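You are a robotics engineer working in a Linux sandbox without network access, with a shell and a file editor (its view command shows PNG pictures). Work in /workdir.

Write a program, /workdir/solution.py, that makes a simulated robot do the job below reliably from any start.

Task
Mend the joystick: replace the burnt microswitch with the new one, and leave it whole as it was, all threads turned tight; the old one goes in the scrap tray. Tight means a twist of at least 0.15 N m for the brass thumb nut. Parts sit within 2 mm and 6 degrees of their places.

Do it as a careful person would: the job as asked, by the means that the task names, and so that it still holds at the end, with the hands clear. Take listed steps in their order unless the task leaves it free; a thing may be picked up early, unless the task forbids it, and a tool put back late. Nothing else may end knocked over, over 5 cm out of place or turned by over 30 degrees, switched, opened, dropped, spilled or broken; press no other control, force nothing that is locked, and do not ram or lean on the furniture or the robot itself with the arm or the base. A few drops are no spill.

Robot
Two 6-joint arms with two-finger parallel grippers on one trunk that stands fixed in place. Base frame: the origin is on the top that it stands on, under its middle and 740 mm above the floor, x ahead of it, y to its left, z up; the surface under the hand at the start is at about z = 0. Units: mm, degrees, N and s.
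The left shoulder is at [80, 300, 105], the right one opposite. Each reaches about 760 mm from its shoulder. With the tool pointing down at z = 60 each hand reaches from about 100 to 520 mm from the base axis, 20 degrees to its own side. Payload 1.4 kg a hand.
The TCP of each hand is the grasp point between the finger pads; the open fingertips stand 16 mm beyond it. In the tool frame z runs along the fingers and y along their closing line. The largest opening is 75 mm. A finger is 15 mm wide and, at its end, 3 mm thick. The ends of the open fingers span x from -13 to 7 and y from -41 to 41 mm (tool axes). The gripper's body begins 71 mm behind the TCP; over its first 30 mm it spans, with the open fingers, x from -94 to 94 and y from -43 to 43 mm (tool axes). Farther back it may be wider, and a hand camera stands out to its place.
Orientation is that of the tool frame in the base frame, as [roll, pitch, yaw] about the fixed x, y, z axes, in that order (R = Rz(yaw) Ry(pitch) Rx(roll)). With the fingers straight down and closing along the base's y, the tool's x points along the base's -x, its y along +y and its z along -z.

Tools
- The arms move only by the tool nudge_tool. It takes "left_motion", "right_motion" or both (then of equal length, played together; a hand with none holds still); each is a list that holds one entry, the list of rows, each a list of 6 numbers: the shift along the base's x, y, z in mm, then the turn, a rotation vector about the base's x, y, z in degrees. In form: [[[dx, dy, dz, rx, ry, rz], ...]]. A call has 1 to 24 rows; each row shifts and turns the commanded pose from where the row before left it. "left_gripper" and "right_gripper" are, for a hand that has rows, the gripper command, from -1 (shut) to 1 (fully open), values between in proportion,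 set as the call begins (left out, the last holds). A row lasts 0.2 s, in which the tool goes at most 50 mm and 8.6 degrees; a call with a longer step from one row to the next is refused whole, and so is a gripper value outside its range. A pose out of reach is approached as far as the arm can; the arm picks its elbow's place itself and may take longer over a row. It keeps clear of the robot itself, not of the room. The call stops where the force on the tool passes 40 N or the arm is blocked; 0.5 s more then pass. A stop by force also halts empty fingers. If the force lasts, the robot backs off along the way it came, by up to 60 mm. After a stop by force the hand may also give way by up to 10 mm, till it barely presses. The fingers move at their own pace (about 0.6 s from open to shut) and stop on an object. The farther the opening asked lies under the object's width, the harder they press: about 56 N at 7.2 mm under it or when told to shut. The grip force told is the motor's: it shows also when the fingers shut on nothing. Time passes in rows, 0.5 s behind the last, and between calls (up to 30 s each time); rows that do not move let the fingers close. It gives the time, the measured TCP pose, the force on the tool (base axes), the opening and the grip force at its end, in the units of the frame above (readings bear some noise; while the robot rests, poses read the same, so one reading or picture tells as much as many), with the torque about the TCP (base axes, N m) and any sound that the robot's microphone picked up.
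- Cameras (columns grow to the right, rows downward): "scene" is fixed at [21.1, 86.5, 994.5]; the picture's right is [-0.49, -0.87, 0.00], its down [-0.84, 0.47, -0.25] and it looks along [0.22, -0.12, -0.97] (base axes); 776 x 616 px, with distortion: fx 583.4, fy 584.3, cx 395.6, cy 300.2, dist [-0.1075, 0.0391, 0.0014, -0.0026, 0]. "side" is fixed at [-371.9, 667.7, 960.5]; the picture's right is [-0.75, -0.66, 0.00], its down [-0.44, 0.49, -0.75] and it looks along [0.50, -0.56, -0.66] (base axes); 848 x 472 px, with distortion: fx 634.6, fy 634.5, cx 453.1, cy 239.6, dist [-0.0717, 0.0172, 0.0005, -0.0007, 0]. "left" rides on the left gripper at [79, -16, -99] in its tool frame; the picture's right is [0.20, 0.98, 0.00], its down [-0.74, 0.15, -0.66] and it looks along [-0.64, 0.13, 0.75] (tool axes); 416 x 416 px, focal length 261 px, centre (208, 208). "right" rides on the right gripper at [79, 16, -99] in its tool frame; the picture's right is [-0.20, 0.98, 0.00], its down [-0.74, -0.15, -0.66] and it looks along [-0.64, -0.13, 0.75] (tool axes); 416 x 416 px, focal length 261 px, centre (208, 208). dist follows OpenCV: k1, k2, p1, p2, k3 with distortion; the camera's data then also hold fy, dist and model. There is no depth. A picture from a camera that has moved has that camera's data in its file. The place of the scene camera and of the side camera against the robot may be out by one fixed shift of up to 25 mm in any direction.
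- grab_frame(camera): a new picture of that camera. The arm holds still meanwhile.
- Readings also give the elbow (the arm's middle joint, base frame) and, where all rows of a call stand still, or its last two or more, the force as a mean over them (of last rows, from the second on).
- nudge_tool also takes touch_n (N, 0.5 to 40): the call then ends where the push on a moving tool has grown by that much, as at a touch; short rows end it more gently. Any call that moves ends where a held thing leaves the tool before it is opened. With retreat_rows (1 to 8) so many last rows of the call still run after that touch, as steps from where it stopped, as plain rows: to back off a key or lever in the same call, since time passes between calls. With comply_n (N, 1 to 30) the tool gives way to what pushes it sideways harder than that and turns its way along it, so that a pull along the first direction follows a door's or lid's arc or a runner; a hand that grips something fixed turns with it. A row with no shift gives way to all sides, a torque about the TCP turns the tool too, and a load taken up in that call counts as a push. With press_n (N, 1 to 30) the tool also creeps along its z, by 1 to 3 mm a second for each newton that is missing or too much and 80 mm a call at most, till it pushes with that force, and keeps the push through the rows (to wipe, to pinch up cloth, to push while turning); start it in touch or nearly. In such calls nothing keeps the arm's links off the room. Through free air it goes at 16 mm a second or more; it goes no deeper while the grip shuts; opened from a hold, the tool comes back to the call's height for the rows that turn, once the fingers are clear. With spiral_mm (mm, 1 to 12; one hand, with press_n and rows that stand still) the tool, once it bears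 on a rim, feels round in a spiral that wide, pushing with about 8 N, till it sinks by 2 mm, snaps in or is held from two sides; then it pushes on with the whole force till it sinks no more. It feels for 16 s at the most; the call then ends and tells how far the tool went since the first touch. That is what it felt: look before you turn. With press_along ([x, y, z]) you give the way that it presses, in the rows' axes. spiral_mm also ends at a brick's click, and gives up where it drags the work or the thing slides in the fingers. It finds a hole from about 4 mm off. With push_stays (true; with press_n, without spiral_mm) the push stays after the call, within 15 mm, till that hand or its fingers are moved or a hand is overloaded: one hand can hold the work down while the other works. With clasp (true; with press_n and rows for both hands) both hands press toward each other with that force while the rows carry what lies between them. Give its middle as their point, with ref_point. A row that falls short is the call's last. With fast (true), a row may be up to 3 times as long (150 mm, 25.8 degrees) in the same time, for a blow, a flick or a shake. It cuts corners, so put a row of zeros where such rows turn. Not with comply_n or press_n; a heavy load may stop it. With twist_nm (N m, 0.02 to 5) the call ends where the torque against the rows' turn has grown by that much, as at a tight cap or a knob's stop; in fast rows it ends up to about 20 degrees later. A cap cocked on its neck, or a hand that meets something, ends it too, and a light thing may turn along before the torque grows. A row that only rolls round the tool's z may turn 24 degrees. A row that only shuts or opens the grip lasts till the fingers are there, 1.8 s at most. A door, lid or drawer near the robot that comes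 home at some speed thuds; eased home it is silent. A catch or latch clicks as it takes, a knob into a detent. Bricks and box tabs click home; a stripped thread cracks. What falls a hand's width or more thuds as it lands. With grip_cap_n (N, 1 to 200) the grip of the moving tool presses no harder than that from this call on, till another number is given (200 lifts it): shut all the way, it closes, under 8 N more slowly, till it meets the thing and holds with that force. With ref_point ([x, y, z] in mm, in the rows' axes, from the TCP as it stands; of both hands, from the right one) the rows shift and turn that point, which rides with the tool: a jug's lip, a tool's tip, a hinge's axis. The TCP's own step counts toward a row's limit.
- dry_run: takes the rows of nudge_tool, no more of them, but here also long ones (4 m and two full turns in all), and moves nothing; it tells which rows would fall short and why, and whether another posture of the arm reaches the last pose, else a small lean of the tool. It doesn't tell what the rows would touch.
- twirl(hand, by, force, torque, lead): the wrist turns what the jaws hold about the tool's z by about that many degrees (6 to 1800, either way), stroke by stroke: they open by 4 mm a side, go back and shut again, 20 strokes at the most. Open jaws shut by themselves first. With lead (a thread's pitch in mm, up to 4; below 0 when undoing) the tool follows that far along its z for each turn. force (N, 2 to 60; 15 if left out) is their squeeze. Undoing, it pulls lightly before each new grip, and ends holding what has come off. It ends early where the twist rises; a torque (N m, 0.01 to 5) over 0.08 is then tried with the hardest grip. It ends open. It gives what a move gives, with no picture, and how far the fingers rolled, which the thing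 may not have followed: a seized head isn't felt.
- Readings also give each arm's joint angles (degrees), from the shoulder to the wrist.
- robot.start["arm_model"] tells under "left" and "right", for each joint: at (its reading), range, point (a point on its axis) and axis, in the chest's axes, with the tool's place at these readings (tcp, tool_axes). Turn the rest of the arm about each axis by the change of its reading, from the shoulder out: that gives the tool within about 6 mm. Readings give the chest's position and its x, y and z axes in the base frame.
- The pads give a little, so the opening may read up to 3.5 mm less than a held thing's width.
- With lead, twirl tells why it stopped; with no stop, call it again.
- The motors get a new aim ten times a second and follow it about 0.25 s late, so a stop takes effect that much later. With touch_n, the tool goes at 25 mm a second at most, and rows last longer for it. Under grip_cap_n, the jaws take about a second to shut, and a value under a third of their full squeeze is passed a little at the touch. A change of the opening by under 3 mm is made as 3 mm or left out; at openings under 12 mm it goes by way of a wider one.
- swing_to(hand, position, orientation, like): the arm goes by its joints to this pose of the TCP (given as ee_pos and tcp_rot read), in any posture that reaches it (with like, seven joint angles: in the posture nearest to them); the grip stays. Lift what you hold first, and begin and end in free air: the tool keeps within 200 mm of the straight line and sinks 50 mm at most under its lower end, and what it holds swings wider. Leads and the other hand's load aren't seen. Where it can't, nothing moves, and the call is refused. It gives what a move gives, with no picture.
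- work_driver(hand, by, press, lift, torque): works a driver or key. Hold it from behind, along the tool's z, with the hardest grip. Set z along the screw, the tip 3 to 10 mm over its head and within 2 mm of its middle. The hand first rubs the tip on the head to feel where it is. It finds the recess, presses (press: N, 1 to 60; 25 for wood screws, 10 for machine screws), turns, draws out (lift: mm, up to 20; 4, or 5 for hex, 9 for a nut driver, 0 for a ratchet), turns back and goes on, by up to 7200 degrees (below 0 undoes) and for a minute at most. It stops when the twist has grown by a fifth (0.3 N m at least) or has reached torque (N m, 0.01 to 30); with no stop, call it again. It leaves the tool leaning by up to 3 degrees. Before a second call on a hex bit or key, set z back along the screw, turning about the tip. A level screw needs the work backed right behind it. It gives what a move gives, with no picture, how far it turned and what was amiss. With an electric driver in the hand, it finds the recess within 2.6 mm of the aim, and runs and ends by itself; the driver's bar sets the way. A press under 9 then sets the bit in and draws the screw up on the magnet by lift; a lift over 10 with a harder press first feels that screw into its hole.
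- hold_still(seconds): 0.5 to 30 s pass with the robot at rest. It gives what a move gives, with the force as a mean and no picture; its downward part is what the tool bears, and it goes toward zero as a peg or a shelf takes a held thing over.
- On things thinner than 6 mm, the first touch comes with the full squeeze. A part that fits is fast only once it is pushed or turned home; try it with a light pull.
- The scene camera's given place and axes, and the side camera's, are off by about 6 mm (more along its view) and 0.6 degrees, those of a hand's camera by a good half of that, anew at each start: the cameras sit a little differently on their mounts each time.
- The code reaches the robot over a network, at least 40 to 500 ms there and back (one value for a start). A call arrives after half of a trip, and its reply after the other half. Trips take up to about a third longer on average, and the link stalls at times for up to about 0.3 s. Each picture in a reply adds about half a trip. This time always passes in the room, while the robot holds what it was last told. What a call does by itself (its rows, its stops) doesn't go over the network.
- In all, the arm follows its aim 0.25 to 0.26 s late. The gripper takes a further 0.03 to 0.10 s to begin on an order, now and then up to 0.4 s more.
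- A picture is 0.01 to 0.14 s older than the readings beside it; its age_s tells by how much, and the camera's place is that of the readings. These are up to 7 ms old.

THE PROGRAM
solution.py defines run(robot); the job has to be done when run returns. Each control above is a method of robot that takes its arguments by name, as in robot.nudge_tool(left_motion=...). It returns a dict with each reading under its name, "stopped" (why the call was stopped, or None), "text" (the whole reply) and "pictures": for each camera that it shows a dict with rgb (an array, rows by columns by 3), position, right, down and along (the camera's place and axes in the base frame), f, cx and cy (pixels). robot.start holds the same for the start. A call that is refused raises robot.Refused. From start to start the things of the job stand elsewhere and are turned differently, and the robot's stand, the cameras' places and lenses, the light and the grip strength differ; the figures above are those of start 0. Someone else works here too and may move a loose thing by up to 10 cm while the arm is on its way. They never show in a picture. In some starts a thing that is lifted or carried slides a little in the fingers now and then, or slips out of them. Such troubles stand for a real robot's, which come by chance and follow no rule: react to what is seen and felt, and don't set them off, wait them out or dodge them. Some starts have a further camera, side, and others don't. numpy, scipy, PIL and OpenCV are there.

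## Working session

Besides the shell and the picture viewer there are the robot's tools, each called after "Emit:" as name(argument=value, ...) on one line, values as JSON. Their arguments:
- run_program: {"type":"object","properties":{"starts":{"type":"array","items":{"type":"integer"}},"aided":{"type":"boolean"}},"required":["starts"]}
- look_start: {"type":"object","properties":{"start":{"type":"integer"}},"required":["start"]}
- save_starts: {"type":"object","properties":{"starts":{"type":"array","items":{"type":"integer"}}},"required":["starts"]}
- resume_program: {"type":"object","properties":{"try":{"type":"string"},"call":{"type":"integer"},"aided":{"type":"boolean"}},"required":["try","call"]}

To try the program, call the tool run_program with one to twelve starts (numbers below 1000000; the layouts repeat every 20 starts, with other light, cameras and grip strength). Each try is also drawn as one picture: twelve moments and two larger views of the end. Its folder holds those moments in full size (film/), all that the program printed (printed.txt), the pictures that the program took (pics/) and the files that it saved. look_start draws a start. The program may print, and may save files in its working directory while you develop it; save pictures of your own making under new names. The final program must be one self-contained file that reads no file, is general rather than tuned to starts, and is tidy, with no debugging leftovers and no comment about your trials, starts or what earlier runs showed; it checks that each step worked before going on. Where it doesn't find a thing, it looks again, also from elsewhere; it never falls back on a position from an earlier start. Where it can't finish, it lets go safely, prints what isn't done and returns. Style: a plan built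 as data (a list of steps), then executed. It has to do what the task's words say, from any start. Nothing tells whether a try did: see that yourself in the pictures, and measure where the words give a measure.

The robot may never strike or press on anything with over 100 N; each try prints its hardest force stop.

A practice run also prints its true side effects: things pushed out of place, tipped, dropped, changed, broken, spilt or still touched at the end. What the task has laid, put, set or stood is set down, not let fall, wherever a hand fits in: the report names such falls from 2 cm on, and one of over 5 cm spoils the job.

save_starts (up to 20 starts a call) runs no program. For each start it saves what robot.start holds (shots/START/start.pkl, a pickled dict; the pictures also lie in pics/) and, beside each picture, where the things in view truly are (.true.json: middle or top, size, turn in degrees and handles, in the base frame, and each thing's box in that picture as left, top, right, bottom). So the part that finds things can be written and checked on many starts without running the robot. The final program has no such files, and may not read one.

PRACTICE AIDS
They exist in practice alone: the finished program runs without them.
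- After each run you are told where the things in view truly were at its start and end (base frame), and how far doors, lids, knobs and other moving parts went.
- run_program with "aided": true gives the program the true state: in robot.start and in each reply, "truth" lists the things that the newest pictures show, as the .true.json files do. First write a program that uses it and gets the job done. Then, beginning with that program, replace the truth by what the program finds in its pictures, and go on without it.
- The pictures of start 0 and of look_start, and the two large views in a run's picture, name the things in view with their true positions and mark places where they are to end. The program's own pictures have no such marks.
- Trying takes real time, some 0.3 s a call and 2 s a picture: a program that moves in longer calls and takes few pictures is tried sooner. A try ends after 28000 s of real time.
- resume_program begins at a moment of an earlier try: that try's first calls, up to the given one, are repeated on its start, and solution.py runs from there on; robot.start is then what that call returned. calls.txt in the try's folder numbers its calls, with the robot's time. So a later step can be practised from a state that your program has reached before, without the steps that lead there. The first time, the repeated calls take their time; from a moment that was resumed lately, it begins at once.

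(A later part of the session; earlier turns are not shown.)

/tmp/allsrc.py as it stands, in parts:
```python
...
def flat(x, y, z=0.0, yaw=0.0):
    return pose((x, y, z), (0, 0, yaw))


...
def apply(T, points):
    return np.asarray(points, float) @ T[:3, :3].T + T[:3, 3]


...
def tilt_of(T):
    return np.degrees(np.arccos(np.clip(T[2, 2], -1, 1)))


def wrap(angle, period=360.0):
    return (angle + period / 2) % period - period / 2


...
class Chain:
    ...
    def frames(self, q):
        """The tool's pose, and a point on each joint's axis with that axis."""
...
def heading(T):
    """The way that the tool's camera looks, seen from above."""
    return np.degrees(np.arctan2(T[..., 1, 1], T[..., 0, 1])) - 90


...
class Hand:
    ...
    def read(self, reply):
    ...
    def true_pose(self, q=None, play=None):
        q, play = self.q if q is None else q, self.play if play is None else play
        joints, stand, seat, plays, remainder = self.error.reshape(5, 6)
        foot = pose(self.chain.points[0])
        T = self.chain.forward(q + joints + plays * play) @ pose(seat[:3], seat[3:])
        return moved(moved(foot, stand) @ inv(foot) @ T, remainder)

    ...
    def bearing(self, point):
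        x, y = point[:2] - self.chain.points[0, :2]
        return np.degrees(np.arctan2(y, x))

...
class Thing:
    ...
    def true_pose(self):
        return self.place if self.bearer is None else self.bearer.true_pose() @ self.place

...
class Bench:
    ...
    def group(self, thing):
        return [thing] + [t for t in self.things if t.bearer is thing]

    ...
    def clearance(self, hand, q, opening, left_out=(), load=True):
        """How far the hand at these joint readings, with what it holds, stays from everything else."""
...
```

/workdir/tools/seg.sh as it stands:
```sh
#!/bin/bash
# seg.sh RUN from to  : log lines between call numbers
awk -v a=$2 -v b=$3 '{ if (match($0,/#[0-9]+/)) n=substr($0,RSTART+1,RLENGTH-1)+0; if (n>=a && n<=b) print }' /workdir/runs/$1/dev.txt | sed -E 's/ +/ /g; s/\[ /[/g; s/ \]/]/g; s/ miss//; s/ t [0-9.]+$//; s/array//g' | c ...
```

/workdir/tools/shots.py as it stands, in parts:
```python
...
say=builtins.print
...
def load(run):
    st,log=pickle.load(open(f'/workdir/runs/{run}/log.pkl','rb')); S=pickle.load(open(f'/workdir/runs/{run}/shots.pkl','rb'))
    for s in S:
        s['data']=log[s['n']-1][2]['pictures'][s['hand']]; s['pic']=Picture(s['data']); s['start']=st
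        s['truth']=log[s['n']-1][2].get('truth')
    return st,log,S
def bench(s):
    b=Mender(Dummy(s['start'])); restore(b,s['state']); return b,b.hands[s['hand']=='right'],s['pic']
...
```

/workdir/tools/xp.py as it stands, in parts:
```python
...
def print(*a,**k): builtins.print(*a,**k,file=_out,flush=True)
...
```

```bash
cd /workdir; bash tools/seg.sh 021_start400 341 351 150; echo; bash tools/seg.sh 021_start400 358 370 150; echo;  bash tools/seg.sh 021_start400 403 412 150; echo; bash tools/seg.sh 021_start414 236 246 150;  echo; bash tools/seg.sh 021_start414 300 309 150
```

```text
 spot #341 close_look left link board [('0.77', 248, 231, 10, -47, '0.90', 0, '')]
FOUND link board [248. 231. 16.] rest 0 tilt 0 [('link b', [249.0, 229.0, 13.0], 43.0, 0)]
RESULT link board expected 0 [274. 220. 10.] found 0 [248. 231. 10.] False [('link b', [249.0, 229.0, 13.0], 43.0, 0)]
== turn_over dust guard #341
== pick dust guard #341 right
 #342 nudge_tool {} None ['hardest press of base, trunk or arm so far: 57 N', 'stops so far: 3'] 730.5
 go #342 left [210. 430. 190.] -40 [0.39 -0.08 -2.47 3. -1.86 0.64]
 #343 nudge_tool {'right_gripper': 0.8666666666666667} None ['hardest press of base, trunk or arm so far: 57 N', 'stops so far: 3'] 733.6
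 go #343 right [313. -136. 50.] 45 [2.6 -0.35 -1.7 -0.45 0.84 -0.57]
 fit #344 sight dust guard 0.86 95 [-0.41 0.32 0.57 -0.13 0.13 0.09]
 #345 nudge_tool {} None ['hardest press of base, trunk or arm so far: 57 N', 'stops so far: 3'] 736.5
 come_down #345 [-0.89 -1.31 -3.18 -0.31 0.13 -0.09] F [-1.4 -0.9 0.4] w 70.1 0.0
 #346 nudge_tool {} None ['hardest press of base, trunk or arm so far: 57 N', 'stops so far: 3'] 739.0
 come_down #346 [0.68 0.26 1.5 -0.08 -0.06 0.22] F [0.2 0.5 0.1] w 70.1 0.0
 fit #347 sight dust guard 0.84 89 [1.6 0.04 1.19 -0.08 0.03 -0.21]
 #348 nudge_tool {'right_gripper': 0.3999999999999999} None ['hardest press of base, trunk or arm so far: 57 N', 'stops so far: 3'] 740.7
 jaws #348 52.5 55.0 22.2 [0. 0.4 1.]
 #349 nudge_tool {} None ['hardest press of base, trunk or arm so far: 57 N', 'stops so far: 3'] 743.3
 pick #349 [-1.68 -0.94 -0.12 -0.08 0.02 0.03] F [-0.5 0.6 -1.4] w 55.0 22.1
 fit #350 watch_held dust guard 0.87 86 [0.41 -0.22 -0.27 -0.12 0.13 -0.16]
 fit #350 watch_held dust guard 0.87 86 [0.59 0.16 -0.4 -0.11 0.13 -0.31]
 #351 nudge_tool {} stopped in row 15 (right hand): the held thing left the tool; the commanded pose is now the measured one ['hardest press of base, 
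Trouble: the dust guard slipped out of the fingers
== turn_over dust guard #351

 #358 nudge_tool {'right_gripper': 1.0} None ['hardest press of base, trunk or arm so far: 57 N', 'stops so far: 3'] 768.7
 go #358 right [337. -33. 88.] 44 [4.02 -1.08 0.84 0.33 -0.41 0.06]
 spot #359 close_look right dust guard [('0.74', 323, -40, 18, 110, '0.89', 0, 'A4'), ('0.39', 296, -49, 10, -70, '0.58', 0, ''), ('0.32', 296, -49, 3
FOUND dust guard [324. -39. 25.] rest 0 tilt 4 [('dust g', [326.0, -39.0, 22.0], -160.0, 4)]
== pick dust guard #359 right
 #360 nudge_tool {'right_gripper': 0.8666666666666667} None ['hardest press of base, trunk or arm so far: 57 N', 'stops so far: 3'] 791.4
 go #360 right [322. -40. 59.] 20 [0.46 2.32 0.54 0.41 0.07 0.03]
 fit #361 sight dust guard 0.88 51 [-0.17 -0.28 0.01 -0.05 -0.33 -0.01]
 #362 nudge_tool {} None ['hardest press of base, trunk or arm so far: 57 N', 'stops so far: 3'] 794.3
 come_down #362 [-0.04 -0.28 1.03 -0.27 -0.15 0.16] F [-0.4 0.2 0.5] w 70.1 0.0
 #363 nudge_tool {} None ['hardest press of base, trunk or arm so far: 57 N', 'stops so far: 3'] 796.7
 come_down #363 [-1.37 -0.9 -0.86 -0.32 -0.07 -0.22] F [-0.3 0.4 0.4] w 70.1 0.1
 fit #364 sight dust guard 0.91 20 [0.2 -0.1 -0.76 -0.07 -0.18 -0.02]
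 #365 nudge_tool {} None ['hardest press of base, trunk or arm so far: 57 N', 'stops so far: 3'] 799.6
 come_down #365 [-0.29 -0.55 -0.21 0.15 0.15 -0.09] F [-0.6 -0.7 0.5] w 70.1 0.0
 fit #366 sight dust guard 0.91 21 [0.37 0.24 -0.49 0.04 0.01 0.04]
 #367 nudge_tool {'right_gripper': 0.3999999999999999} None ['hardest press of base, trunk or arm so far: 57 N', 'stops so far: 3'] 801.5
 jaws #367 52.5 55.0 21.0 [2. 0.4 3.2]
 #368 nudge_tool {} None ['hardest press of base, trunk or arm so far: 57 N', 'stops so far: 3'] 804.1
 pick #368 [-1.25 -0.99 -3.02 -0.54 0.53 -0.01] F [0.3 0.7 -0.5] w 55.0 20.9
 fit #369 watch_held dust guard 0.87 57 [0.09 -0.13 -0.06 -0.01 -0.03 -0.07]
 fit #369 watch_held dust guard 0.88 57 [-0.07 -0.68 -0.62 -0.22 0. 0.02]
== set_down dust guard #369 (([348.8, -130.3, 10.]), 135)
 #370 nudge_tool {} stopped in row 9 (right hand): the held thing left the tool; the commanded pose is now the measured one ['hardest press of base, t
Trouble: the dust guard slipped out of the fingers
== turn_over dust guard #370

 #403 nudge_tool {} None ['hardest press of base, trunk or arm so far: 57 N', 'stops so far: 3'] 890.6
 come_down #403 [1.16 -0.57 11.01 -0.23 0.35 0.56] F [0.8 0.3 6.1] w 70.1 0.5
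 fit #404 sight dust guard 0.89 128 [0.08 -1.1 1.08 0.05 -0.03 -0.07]
 #405 nudge_tool {} None ['hardest press of base, trunk or arm so far: 57 N', 'stops so far: 3'] 893.5
 come_down #405 [0.68 -1.31 11.77 -0.41 0.17 0.51] F [0. 0.1 6.1] w 70.1 0.1
 fit #406 sight dust guard 0.89 136 [-0.06 -0.26 0.74 0.04 -0.01 -0.03]
 #407 nudge_tool {} None ['hardest press of base, trunk or arm so far: 57 N', 'stops so far: 3'] 896.5
 come_down #407 [-0.33 -0.79 10.99 -0.05 0.63 0.4] F [-0.3 1.6 8.3] w 70.1 0.3
 #408 nudge_tool {} None ['hardest press of base, trunk or arm so far: 57 N', 'stops so far: 3'] 898.9
 come_down #408 [-0.76 -1.04 11.27 -0.17 0.9 0.32] F [0.8 0.4 8.6] w 70.1 0.5
 #409 nudge_tool {} None ['hardest press of base, trunk or arm so far: 57 N', 'stops so far: 3'] 901.3
 come_down #409 [-0.72 -0.31 11.68 -0.22 0.04 -0.02] F [-1.2 1.4 7.2] w 70.1 0.5
 #410 nudge_tool {'left_gripper': 0.3999999999999999} None ['hardest press of base, trunk or arm so far: 57 N', 'stops so far: 3'] 902.5
 jaws #410 52.5 53.1 1.1 [0. 1.7 9.7]
 #411 nudge_tool {'left_gripper': 0.8666666666666667} None ['hardest press of base, trunk or arm so far: 57 N', 'stops so far: 3'] 904.0
 jaws #411 70 70.1 0.0 [0.3 -0.1 0.5]
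 #412 nudge_tool {} None ['hardest press of base, trunk or arm so far: 57 N', 'stops so far: 3'] 905.8
 clasp #412 [2.79 1.54 -9.56 1.23 -0.85 -0.03] F [-0.3 -0.3 1.1] w 70.1 0.0
Trouble: the fingersed the dust guard
== turn_over dust guard #412

 come_down #236 [0.35 0.11 1.83 0.36 -0.16 0.28] F [0.3 0.6 2.9] w 70.3 0.0
 come_down #237 [1.04 0.64 11.25 -0.5 0.74 1.12] F [0.6 1.8 10.3] w 69.9 0.2
 fit #238 sight dust guard 0.92 127 [-1.66 -1.66 -0.55 0.04 -0.06 -0.43]
 come_down #239 [1.1 1.9 11.23 -0.38 0.82 1.05] F [0.7 3.7 12.8] w 70.3 0.0
 fit #240 sight dust guard 0.92 118 [0.02 0.42 -0.13 -0.03 0.02 0.1]
 come_down #241 [0.8 1.25 11.44 -0.44 0.4 0.88] F [0.5 4. 13.6] w 70.3 0.1
 come_down #242 [0.63 0.85 11.11 -0.24 0.27 0.71] F [-0.2 3. 12.6] w 70.3 0.2
 come_down #243 [0.75 0.64 11.16 -0.13 0. 0.77] F [-0.2 4. 12.2] w 70.3 0.5
 jaws #244 52.5 52.2 0.5 [-2. 3. 14.1]
 #245 nudge_tool {'left_gripper': 0.8666666666666667} None ["left hand out of reach, approached as far as the arm can: row 1 (row 1: the arm can't tak
 jaws #245 70 70.3 0.0 [0.2 0.3 0.3]
 clasp #246 [1.1 -1.37 -17.41 -0.1 -0.14 0.01] F [-0.3 1.1 0.] w 70.3 0.1
Trouble: the fingersed the dust guard
== turn_over dust guard #246

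 come_down #300 [3.74 1.36 14.34 -0.72 0.84 1.58] F [-0.8 5. 18.8] w 69.9 0.1
 fit #301 sight dust guard 0.87 128 [-1.81 1.5 1.22 0.08 0.07 0.44]
 come_down #302 [3.27 1.94 13.83 0.07 0.44 1.07] F [0.1 4.6 18.4] w 69.9 0.1
 fit #303 sight dust guard 0.87 126 [0.32 -0.35 0.4 -0.02 -0.06 -0.06]
 come_down #304 [2.81 1.33 14.98 -0.26 -0.02 1.01] F [-0.5 4.2 16.9] w 69.9 0.0
 come_down #305 [3.22 1.3 14.14 -0.02 0. 1.31] F [1. 6. 19.3] w 69.9 0.1
 come_down #306 [2.57 0.5 13.29 0.69 -0.11 1.15] F [1.1 5.5 16.3] w 69.9 0.1
 jaws #307 52.5 53.3 1.4 [-2.7 4.3 16.8]
 #308 nudge_tool {'left_gripper': 0.8666666666666667} None ["left hand out of reach, approached as far as the arm can: row 1 (row 1: the arm can't tak
 jaws #308 70 69.9 0.0 [-0.1 0. 0.8]
 clasp #309 [1.88 -0.39 -18.24 -0.05 -0.24 0.43] F [1.3 1.6 1.6] w 69.9 0.0
Trouble: the fingersed the dust guard
== turn_over dust guard #309
```

```bash
cd /workdir; cat > /tmp/b2.py <<'E'
__name__='x'
exec(open('/workdir/tools/shots.py').read())
import re
for run in ('021_start400','021_start414','021_start202','021_start304'):
    st,log,S=load(run)
    hp=None
    for i,(n,k,r) in enumerate(log,1):
        m=re.search(r'hardest press.*',r['text'])
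        if m and m.group(0)!=hp: hp=m.group(0); say(run,i,hp,r['stopped'])
    for s in S:
        if 'reach_round' in s['tag']:
            b,h,pic=bench(s); T=h.true_pose(); lean=np.degrees(np.arctan2(T[:3,2]@flat(0,0,0,heading(T))[:3,0],-T[2,2]))
            if abs(lean)>28 and T[2,3]<60:
                pts=apply(T,HAND_BODY); _,P,_=h.chain.frames(h.q)
                say(run[-3:],s['n'],h.name,T[:3,3].round(),'lean',round(lean),'head-bearing',round(wrap(heading(T)-h.bearing(T[:3,3]))),'lowest',pts[:,2].min().round(1),'F',h.force,'clr %.1f'%b.clearance(h,h.q,70,[b.board]+[t for t in b.things if t.kind.leans]),'J z',P[3:,2].round())
E
OMP_NUM_THREADS=1 python /tmp/b2.py
```

```text
021_start400 332 hardest press of base, trunk or arm so far: 52 N None
021_start400 333 hardest press of base, trunk or arm so far: 57 N stopped in row 7 (left hand): the arm was blocked (forearm on something outside); the commanded pose is now the measured one
400 274 left [250. 184.  30.] lean 40 head-bearing 32 lowest 25.1 F [-0.4 -0.3  0.4] clr 15.2 J z [249. 207. 159.]
400 303 left [251. 185.  30.] lean 40 head-bearing 31 lowest 25.0 F [0.  0.  0.3] clr 15.3 J z [249. 208. 159.]
400 324 left [251. 188.  27.] lean 40 head-bearing 77 lowest 21.6 F [-0.4 -0.1  1.6] clr 5.3 J z [257. 180. 155.]
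400 347 right [ 313. -136.   32.] lean 40 head-bearing 12 lowest 27.2 F [0.2 0.5 0.1] clr 2.7 J z [245. 213. 161.]
400 379 right [ 322. -113.   30.] lean 40 head-bearing 3 lowest 25.6 F [-0.3 -0.3  0.4] clr 2.9 J z [243. 213. 160.]
400 404 left [ 348. -105.   38.] lean -40 head-bearing 124 lowest 38.0 F [0.8 0.3 6.1] clr 13.2 J z [210. 150. 113.]
400 406 left [ 347. -106.   39.] lean -40 head-bearing 124 lowest 38.7 F [0.  0.1 6.1] clr 13.0 J z [210. 150. 113.]
400 425 left [ 351. -104.   39.] lean -41 head-bearing 124 lowest 38.4 F [1.7 2.  8.2] clr 16.1 J z [210. 149. 112.]
400 427 left [ 349. -104.   38.] lean -40 head-bearing 124 lowest 38.8 F [-1.6  1.3  6.3] clr 14.4 J z [210. 149. 113.]
400 446 left [ 347. -105.   38.] lean -41 head-bearing 124 lowest 37.5 F [0.1 1.6 7.2] clr 12.0 J z [209. 149. 112.]
400 448 left [ 347. -105.   40.] lean -41 head-bearing 124 lowest 38.4 F [-0.2  0.8  8.2] clr 12.2 J z [209. 149. 112.]
400 467 left [349. 100.  31.] lean -40 head-bearing 125 lowest 31.5 F [-0.4 -1.   0.5] clr 16.0 J z [202. 137. 103.]
400 490 left [352. 128.  33.] lean -41 head-bearing 120 lowest 32.0 F [0.3 0.5 4.2] clr 17.8 J z [203. 134. 103.]
400 492 left [351. 128.  31.] lean -40 head-bearing 120 lowest 31.0 F [0.5 1.6 6.8] clr 15.9 J z [202. 132. 102.]
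400 540 left [359. 160.  31.] lean -40 head-bearing 115 lowest 31.0 F [0.4 0.1 3.8] clr 16.0 J z [202. 128. 102.]
400 542 left [359. 161.  30.] lean -40 head-bearing 115 lowest 31.3 F [-1.7  0.2  5.7] clr 15.0 J z [203. 129. 102.]
021_start414 403 hardest press of base, trunk or arm so far: 36 N stopped in row 6 (left hand): the arm was blocked; the commanded pose is now the measured one
021_start414 426 hardest press of base, trunk or arm so far: 55 N stopped in row 3 (left hand): the arm was blocked (forearm on something outside); the commanded pose is now the measured one
414 238 left [363. 113.  41.] lean -40 head-bearing 123 lowest 40.8 F [ 0.6  1.8 10.3] clr 15.0 J z [213. 145. 113.]
414 240 left [362. 113.  41.] lean -40 head-bearing 122 lowest 40.9 F [ 0.7  3.7 12.8] clr 14.4 J z [213. 145. 113.]
414 256 left [362. 113.  29.] lean 40 head-bearing -58 lowest 24.1 F [-1.3  0.5  0.6] clr 13.9 J z [255. 194. 157.]
414 258 left [362. 113.  30.] lean 40 head-bearing -58 lowest 25.8 F [ 0.4 -0.1  0.5] clr 15.6 J z [257. 196. 159.]
414 301 left [356. 107.  41.] lean -41 head-bearing 126 lowest 40.4 F [-0.8  5.  18.8] clr 7.2 J z [212. 146. 113.]
414 303 left [354. 106.  41.] lean -40 head-bearing 125 lowest 41.6 F [ 0.1  4.6 18.4] clr 5.6 J z [213. 147. 113.]
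414 320 left [356. 107.  42.] lean -41 head-bearing 126 lowest 41.0 F [-0.2  4.4 17.3] clr 7.6 J z [212. 146. 113.]
414 322 left [355. 106.  41.] lean -40 head-bearing 125 lowest 41.6 F [ 0.2  4.2 18.3] clr 6.3 J z [213. 147. 113.]
414 339 left [356. 107.  43.] lean -41 head-bearing 126 lowest 40.9 F [-0.9  4.2 16.1] clr 7.3 J z [212. 146. 113.]
414 341 left [355. 107.  42.] lean -40 head-bearing 125 lowest 41.8 F [-0.3  4.8 16.2] clr 6.5 J z [213. 147. 113.]
414 392 left [338. -41.  29.] lean 40 head-bearing -39 lowest 23.6 F [ 0.7 -0.5 -0.4] clr 4.5 J z [249. 205. 159.]
414 394 left [339. -40.  29.] lean 40 head-bearing -39 lowest 24.4 F [-0.7 -0.3  0.9] clr 4.9 J z [250. 206. 160.]
414 417 left [255. 274.  27.] lean 40 head-bearing 54 lowest 22.2 F [-0.9 -0.5  0.6] clr 4.3 J z [254. 190. 154.]
202 271 right [279. -28.  36.] lean 38 head-bearing -51 lowest 36.3 F [-1.  -0.4  1.3] clr -2.3 J z [271. 219. 175.]
202 343 right [ 360. -110.   29.] lean -40 head-bearing -123 lowest 29.0 F [ 0.9 -0.7  2.7] clr 6.4 J z [202. 138. 103.]
202 345 right [ 359. -111.   27.] lean -40 head-bearing -122 lowest 27.1 F [ 0.9 -2.1  2.1] clr 5.5 J z [202. 138. 103.]
304 81 right [339.   5.  30.] lean 40 head-bearing 42 lowest 25.1 F [-0.5 -0.7  1.1] clr 0.2 J z [254. 213. 165.]
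304 146 right [291. -31.  32.] lean 40 head-bearing 84 lowest 26.8 F [-1.2 -1.  -0.2] clr 7.5 J z [266. 191. 164.]
304 188 left [286. -40.  31.] lean -40 head-bearing 101 lowest 31.8 F [ 1.1 -1.2  2.5] clr 1.1 J z [205. 130. 105.]
304 190 left [286. -40.  31.] lean -40 head-bearing 101 lowest 32.5 F [0.1 0.4 3.5] clr 1.3 J z [205. 129. 105.]
304 216 left [217. -35.  33.] lean 40 head-bearing 65 lowest 28.3 F [ 0.3 -0.5  2.6] clr 4.0 J z [267. 205. 168.]
304 218 left [216. -34.  33.] lean 40 head-bearing 65 lowest 28.9 F [-0.2  0.1  0.4] clr 4.9 J z [268. 206. 169.]
304 241 right [244. -51.  29.] lean 40 head-bearing 36 lowest 24.2 F [-0.5  0.2  0.9] clr 3.0 J z [251. 212. 164.]
304 242 right [244. -51.  29.] lean 40 head-bearing 36 lowest 24.2 F [-0.5  0.2  0.9] clr 3.0 J z [251. 212. 164.]
304 252 right [245. -53.  29.] lean 40 head-bearing 37 lowest 25.6 F [-0.7  0.3  0.2] clr 4.3 J z [253. 213. 165.]
304 253 right [245. -53.  29.] lean 40 head-bearing 37 lowest 25.6 F [-0.7  0.3  0.2] clr 4.3 J z [253. 213. 165.]
304 263 right [246. -53.  29.] lean 40 head-bearing 37 lowest 24.1 F [0.  0.1 0.8] clr 2.9 J z [251. 212. 164.]
304 264 right [246. -53.  29.] lean 40 head-bearing 37 lowest 24.1 F [0.  0.1 0.8] clr 2.9 J z [251. 212. 164.]
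304 274 right [246. -52.  30.] lean 40 head-bearing 37 lowest 24.9 F [0.  0.9 0.9] clr 3.7 J z [252. 213. 164.]
304 275 right [246. -52.  30.] lean 40 head-bearing 37 lowest 24.9 F [0.  0.9 0.9] clr 3.7 J z [252. 213. 164.]
304 285 right [245. -53.  27.] lean 40 head-bearing 37 lowest 22.8 F [-0.7 -0.5 -0.3] clr 1.5 J z [250. 210. 162.]
304 286 right [245. -53.  27.] lean 40 head-bearing 37 lowest 22.8 F [-0.7 -0.5 -0.3] clr 1.5 J z [250. 210. 162.]
304 296 right [244. -55.  27.] lean 40 head-bearing 37 lowest 23.0 F [-0.6  0.2  1.3] clr 1.7 J z [250. 211. 162.]
304 297 right [244. -55.  27.] lean 40 head-bearing 37 lowest 23.0 F [-0.6  0.2  1.3] clr 1.7 J z [250. 211. 162.]
304 307 right [246. -54.  29.] lean 40 head-bearing 37 lowest 24.8 F [-1.5 -0.6  0.3] clr 3.5 J z [252. 213. 164.]
304 308 right [246. -54.  29.] lean 40 head-bearing 37 lowest 24.8 F [-1.5 -0.6  0.3] clr 3.5 J z [252. 213. 164.]
304 318 right [243. -54.  27.] lean 40 head-bearing 37 lowest 22.8 F [-0.4  0.2  0.4] clr 1.6 J z [250. 210. 162.]
304 319 right [243. -54.  27.] lean 40 head-bearing 37 lowest 22.8 F [-0.4  0.2  0.4] clr 1.6 J z [250. 210. 162.]
304 329 right [244. -53.  28.] lean 40 head-bearing 37 lowest 23.2 F [1.3 0.5 0. ] clr 1.9 J z [250. 211. 163.]
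304 330 right [244. -53.  28.] lean 40 head-bearing 37 lowest 23.2 F [1.3 0.5 0. ] clr 1.9 J z [250. 211. 163.]
304 362 right [298. -34.  29.] lean 40 head-bearing 87 lowest 24.2 F [0.1 0.8 0.8] clr 6.5 J z [262. 186. 161.]
304 382 right [219. -43.  35.] lean 40 head-bearing -61 lowest 29.7 F [-0.8  0.3  0.4] clr -1.0 J z [268. 208. 171.]
304 384 right [219. -44.  32.] lean 40 head-bearing -61 lowest 27.6 F [-1.2  1.  -0.3] clr -1.4 J z [267. 206. 169.]
304 432 right [296. -32.  26.] lean 40 head-bearing 87 lowest 20.9 F [-1.1  0.5  1.9] clr 7.4 J z [259. 183. 157.]
304 434 right [297. -32.  26.] lean 40 head-bearing 86 lowest 21.3 F [-0.1 -0.2  0.1] clr 7.8 J z [259. 183. 158.]
304 477 right [225. -39.  50.] lean -42 head-bearing 77 lowest 46.7 F [-3.9 -0.8 10. ] clr -0.7 J z [219. 136. 125.]
304 479 right [224. -39.  49.] lean -42 head-bearing 77 lowest 46.0 F [-3.4 -0.2 11.1] clr -0.5 J z [218. 134. 124.]
304 494 right [219. -39.  43.] lean -41 head-bearing 78 lowest 40.9 F [-3.4 -0.5  4.5] clr -0.7 J z [213. 129. 118.]
304 496 right [219. -42.  37.] lean -41 head-bearing 77 lowest 36.3 F [-3.  -1.4  2.4] clr 1.8 J z [209. 125. 114.]
304 519 right [267. -56.  30.] lean 40 head-bearing 40 lowest 25.6 F [-0.1 -0.8  1.1] clr 4.4 J z [254. 213. 165.]
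304 520 right [267. -56.  30.] lean 40 head-bearing 40 lowest 25.6 F [-0.1 -0.8  1.1] clr 4.4 J z [254. 213. 165.]
304 530 right [268. -55.  31.] lean 40 head-bearing 41 lowest 26.0 F [0.1 0.3 0.1] clr 4.8 J z [255. 213. 166.]
304 531 right [268. -55.  31.] lean 40 head-bearing 41 lowest 26.0 F [0.1 0.3 0.1] clr 4.8 J z [255. 213. 166.]
304 541 right [267. -54.  30.] lean 40 head-bearing 40 lowest 25.8 F [-0.4  0.2  0.7] clr 4.6 J z [254. 213. 165.]
304 542 right [267. -54.  30.] lean 40 head-bearing 40 lowest 25.8 F [-0.4  0.2  0.7] clr 4.6 J z [254. 213. 165.]
304 552 right [267. -55.  30.] lean 40 head-bearing 40 lowest 25.6 F [ 0.8 -0.2  1.3] clr 4.5 J z [254. 213. 165.]
304 553 right [267. -55.  30.] lean 40 head-bearing 40 lowest 25.6 F [ 0.8 -0.2  1.3] clr 4.5 J z [254. 213. 165.]
304 563 right [266. -56.  27.] lean 40 head-bearing 40 lowest 22.7 F [-0.2  0.5  1.1] clr 1.6 J z [251. 209. 162.]
304 564 right [266. -56.  27.] lean 40 head-bearing 40 lowest 22.7 F [-0.2  0.5  1.1] clr 1.6 J z [251. 209. 162.]
304 574 right [266. -57.  28.] lean 40 head-bearing 40 lowest 23.0 F [-0.2  0.   0.3] clr 1.9 J z [251. 210. 163.]
304 575 right [266. -57.  28.] lean 40 head-bearing 40 lowest 23.0 F [-0.2  0.   0.3] clr 1.9 J z [251. 210. 163.]
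304 585 right [268. -56.  30.] lean 40 head-bearing 40 lowest 25.2 F [-0.3  0.5  0.8] clr 4.1 J z [254. 212. 165.]
304 586 right [268. -56.  30.] lean 40 head-bearing 40 lowest 25.2 F [-0.3  0.5  0.8] clr 4.1 J z [254. 212. 165.]
304 596 right [266. -57.  28.] lean 40 head-bearing 40 lowest 24.0 F [ 0.8  0.6 -0.8] clr 2.9 J z [252. 211. 163.]
304 597 right [266. -57.  28.] lean 40 head-bearing 40 lowest 24.0 F [ 0.8  0.6 -0.8] clr 2.9 J z [252. 211. 163.]
304 607 right [268. -56.  28.] lean 40 head-bearing 41 lowest 23.4 F [ 0.3  0.9 -0.1] clr 2.2 J z [252. 210. 163.]
304 608 right [268. -56.  28.] lean 40 head-bearing 41 lowest 23.4 F [ 0.3  0.9 -0.1] clr 2.2 J z [252. 210. 163.]
304 618 right [265. -57.  26.] lean 40 head-bearing 40 lowest 22.2 F [0.4 0.3 0.8] clr 1.0 J z [250. 209. 161.]
304 619 right [265. -57.  26.] lean 40 head-bearing 40 lowest 22.2 F [0.4 0.3 0.8] clr 1.0 J z [250. 209. 161.]
304 629 right [268. -56.  28.] lean 40 head-bearing 40 lowest 23.2 F [ 1.3 -0.5  0.8] clr 2.0 J z [251. 210. 163.]
304 630 right [268. -56.  28.] lean 40 head-bearing 40 lowest 23.2 F [ 1.3 -0.5  0.8] clr 2.0 J z [251. 210. 163.]
304 640 right [266. -56.  29.] lean 40 head-bearing 40 lowest 24.2 F [ 0.8  0.  -0.3] clr 3.1 J z [252. 211. 163.]
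304 641 right [266. -56.  29.] lean 40 head-bearing 40 lowest 24.2 F [ 0.8  0.  -0.3] clr 3.1 J z [252. 211. 163.]
```

```bash
cd /workdir; cat > /tmp/b3.py <<'E'
__name__='x'
exec(open('/workdir/tools/shots.py').read())
for run,calls in (('021_start400',(331,332,333)),('021_start414',(403,425,426))):
    st,log,S=load(run)
    for c in calls:
        s=[s for s in S if s['n']<c][-1]; b,h,_=bench(s); n,k,r=log[c-1]
        if n!='nudge_tool': continue
        h=b.hands['right_motion' in k]; h.read(r); T=h.true_pose(); _,P,_=h.chain.frames(h.q)
        say(run[-3:],c,h.name,T[:3,3].round(),'tilt',round(180-tilt_of(T)),'q',h.q.round(),'P',P[2:].round().tolist(),h.force,s['tag'][-30:], 'joy',b.joystick.place[:2,3].round())
    tr=[(t['name'],t.get('centre'),t.get('size')) for t in st['truth'] if t.get('size') and t['size'][2]>25]; say(tr)
E
OMP_NUM_THREADS=1 python /tmp/b3.py; bash tools/seg.sh 021_start400 328 335 200
```

```text
400 332 left [278. 219. 129.] tilt 72 q [ 64.  14. 131.  78. 151. -41.] P [[97.0, 224.0, 361.0], [180.0, 54.0, 195.0], [171.0, 74.0, 114.0], [181.0, 124.0, 129.0]] [1.1 6.3 9. ] turn_over/lower joy [246. -11.]
400 333 left [277. 221. 135.] tilt 72 q [ 64.  13. 131.  81. 151. -41.] P [[96.0, 227.0, 362.0], [182.0, 55.0, 198.0], [171.0, 77.0, 118.0], [181.0, 127.0, 134.0]] [0.3 0.4 0.2] turn_over/lower joy [246. -11.]
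 #329 nudge_tool {} stopped in row 12 (left hand): the arm was blocked (forearm on something outside); the commanded pose is now the measured one ['the left forearm leant on something, up to 23 N', 's
 #330 nudge_tool {} None ['the left forearm leant on something, up to 23 N', 'stops so far: 1'] 702.1
 go #330 left [278. 217. 116.] -135 [-0.61 2.95 17.66 -0.5 -0.05 0.36]
 fit #331 watch_held link board 0.51 36 [0.04 0.16 0.41 -0.59 0.03 -0.05]
 fit #331 watch_held link board 0.53 36 [-0.02 -1.33 0.84 -0.68 -0.14 0.05]
 #332 nudge_tool {} None ['the left forearm leant on something, up to 52 N', 'hardest press of base, trunk or arm so far: 52 N', 'stops so far: 1'] 705.1
 lower #332 [-0.51 2.01 26.14 0.35 0.1 0.06] F [1.1 6.3 9.] w 55.0 21.0
 #333 nudge_tool {} stopped in row 7 (left hand): the arm was blocked (forearm on something outside); the commanded pose is now the measured one ['the left forearm leant on something, up to 57 N', 'ha
 sink #333 [-1.24 4.07 38.39 2.05 1.03 0.03] F [0.3 0.4 0.2] w 55.0 20.1
 SINK False 1.5
 #334 nudge_tool {} stopped in row 8 (left hand): the arm was blocked (forearm on something outside); the commanded pose is now the measured one ['the left forearm leant on something, up to 44 N', 'ha
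 #335 nudge_tool {} None ['hardest press of base, trunk or arm so far: 57 N', 'stops so far: 3'] 710.4
 release #335 [0.72 -1.37 -2.02 -0.79 -0.32 -0.05] F [-0.3 -0.3 -0.7] w 55.0 20.4Traceback (most recent call last):
  File "/tmp/b3.py", line 10, in <module>
    tr=[(t['name'],t.get('centre'),t.get('size')) for t in st['truth'] if t.get('size') and t['size'][2]>25]; say(tr)
                                                                                            ~~~~~~~~~^^^
IndexError: list index out of range
```

```bash
cd /workdir; cat > /tmp/b4.py <<'E'
import glob,pickle,re,numpy as np
for d in sorted(glob.glob('runs/0[01]*_start*')+glob.glob('runs/021_start*')):
    if int(d[5:8])<12: continue
    try: txt=open(d+'/dev.txt').read()
    except: continue
    if 'left the tool' not in txt: continue
    try: st,log=pickle.load(open(d+'/log.pkl','rb'))
    except: continue
    for i,(n,k,r) in enumerate(log):
        if r.get('stopped') and 'left the tool' in r['stopped'] and not k.get('fast'):
            h='left' if 'left_motion' in k else 'right'
            prev=[x for x in log[:i] if 'truth' in x[2]][-1][2]; later=[x for x in log[i:i+8] if 'truth' in x[2]]
            p0=np.array([x for x in log[:i] if h+'_ee_pos' in x[2]][-1][2][h+'_ee_pos'])
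            th=min([t for t in prev['truth'] if 'tilt' in t],key=lambda t:np.linalg.norm(np.array(t['centre'])-p0))
            new=[(t['centre'],t['tilt']) for t in later[-1][2]['truth'] if t['name']==th['name'] and not any(u['name']==t['name'] and u is not th and np.allclose(u['centre'],t['centre'],atol=3) for u in prev['truth'])] if later else None
            print(d[5:],i+1,th['name'][:8],r['stopped'][11:18],len(k[h+'_motion'][0]),p0.round(),np.round(r[h+'_ee_pos']),'->',new)
E
python /tmp/b4.py
```

```text
012_start19 85 brass th row 4 ( 17 [347. -55.  48.] [348. -56. 112.] -> [([348.0, -61.0, 17.0], 0)]
013_start8 88 brass th row 2 ( 2 [ 261. -115.  143.] [ 266. -109.  144.] -> [([247.0, -105.0, 128.0], 0)]
016_start22 317 link boa row 7 ( 11 [374. 193.  46.] [345. 156. 181.] -> [([374.0, 259.0, 13.0], 0)]
016_start32 110 dust gua row 8 ( 14 [198.  90. 156.] [267. 180. 183.] -> [([290.0, 175.0, 14.0], 180)]
016_start32 242 gate pla row 6 ( 9 [189. 240.  50.] [204. 185. 165.] -> [([196.0, 230.0, 15.0], 0)]
017_start22 197 microswi row 8 ( 24 [75. 85. 46.] [ 99.  91. 106.] -> [([95.0, 98.0, 5.0], 0)]
017_start22 228 microswi row 2 ( 9 [86. 86. 30.] [86. 85. 47.] -> [([103.0, 105.0, 5.0], 0), ([248.0, 64.0, 93.0], 0)]
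017_start23 165 link boa row 12  20 [185. -12. 159.] [228. 142. 166.] -> [([244.0, 137.0, 20.0], 8)]
017_start28 53 brass th row 4 ( 4 [242. -31. 158.] [242. -31. 165.] -> [([248.0, -15.0, 134.0], 0)]
021_start108 475 brass th row 3 ( 3 [336. -44. 143.] [344. -48. 145.] -> [([336.0, -25.0, 128.0], 0)]
021_start202 125 gate pla row 12  12 [247.  83. 127.] [246.  83. 155.] -> [([249.0, 90.0, 109.0], 0)]
021_start202 172 link boa row 1 ( 1 [326. 177.  43.] [326. 177.  42.] -> [([278.0, 314.0, 14.0], 179)]
021_start202 242 microswi row 7 ( 24 [79. 89. 43.] [ 84.  99. 134.] -> [([130.0, 91.0, 14.0], 90), ([248.0, 64.0, 93.0], 0), ([248.0, 116.0, 93.0], 0)]
021_start202 355 link boa row 11  20 [254. -19. 109.] [218. -17.  75.] -> [([282.0, -36.0, 13.0], 0)]
021_start400 278 link boa row 19  24 [252. 179.  51.] [245. 246. 145.] -> [([271.0, 289.0, 12.0], 10)]
021_start400 351 dust gua row 15  24 [ 316. -132.   53.] [323. -71. 117.] -> [([326.0, -39.0, 22.0], 4)]
021_start400 370 dust gua row 9 ( 11 [326. -39.  58.] [ 350. -128.  118.] -> [([363.0, -82.0, 14.0], 0)]
021_start400 389 dust gua row 15  20 [382. -77.  96.] [ 385. -122.   56.] -> [([330.0, -150.0, 14.0], 180)]
021_start400 499 gate pla row 24  24 [348. 132.  49.] [311. 160. 176.] -> [([381.0, 131.0, 15.0], 180)]
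021_start400 514 gate pla row 8 ( 17 [380. 130.  46.] [363. 121.  47.] -> [([369.0, 124.0, 15.0], 180)]
021_start400 546 gate pla row 1 ( 1 [363. 163.  32.] [363. 162.  33.] -> [([363.0, 110.0, 15.0], 180)]
021_start414 267 dust gua row 13  20 [413.  90.  99.] [412. 130.  60.] -> [([396.0, 78.0, 14.0], 180)]
```

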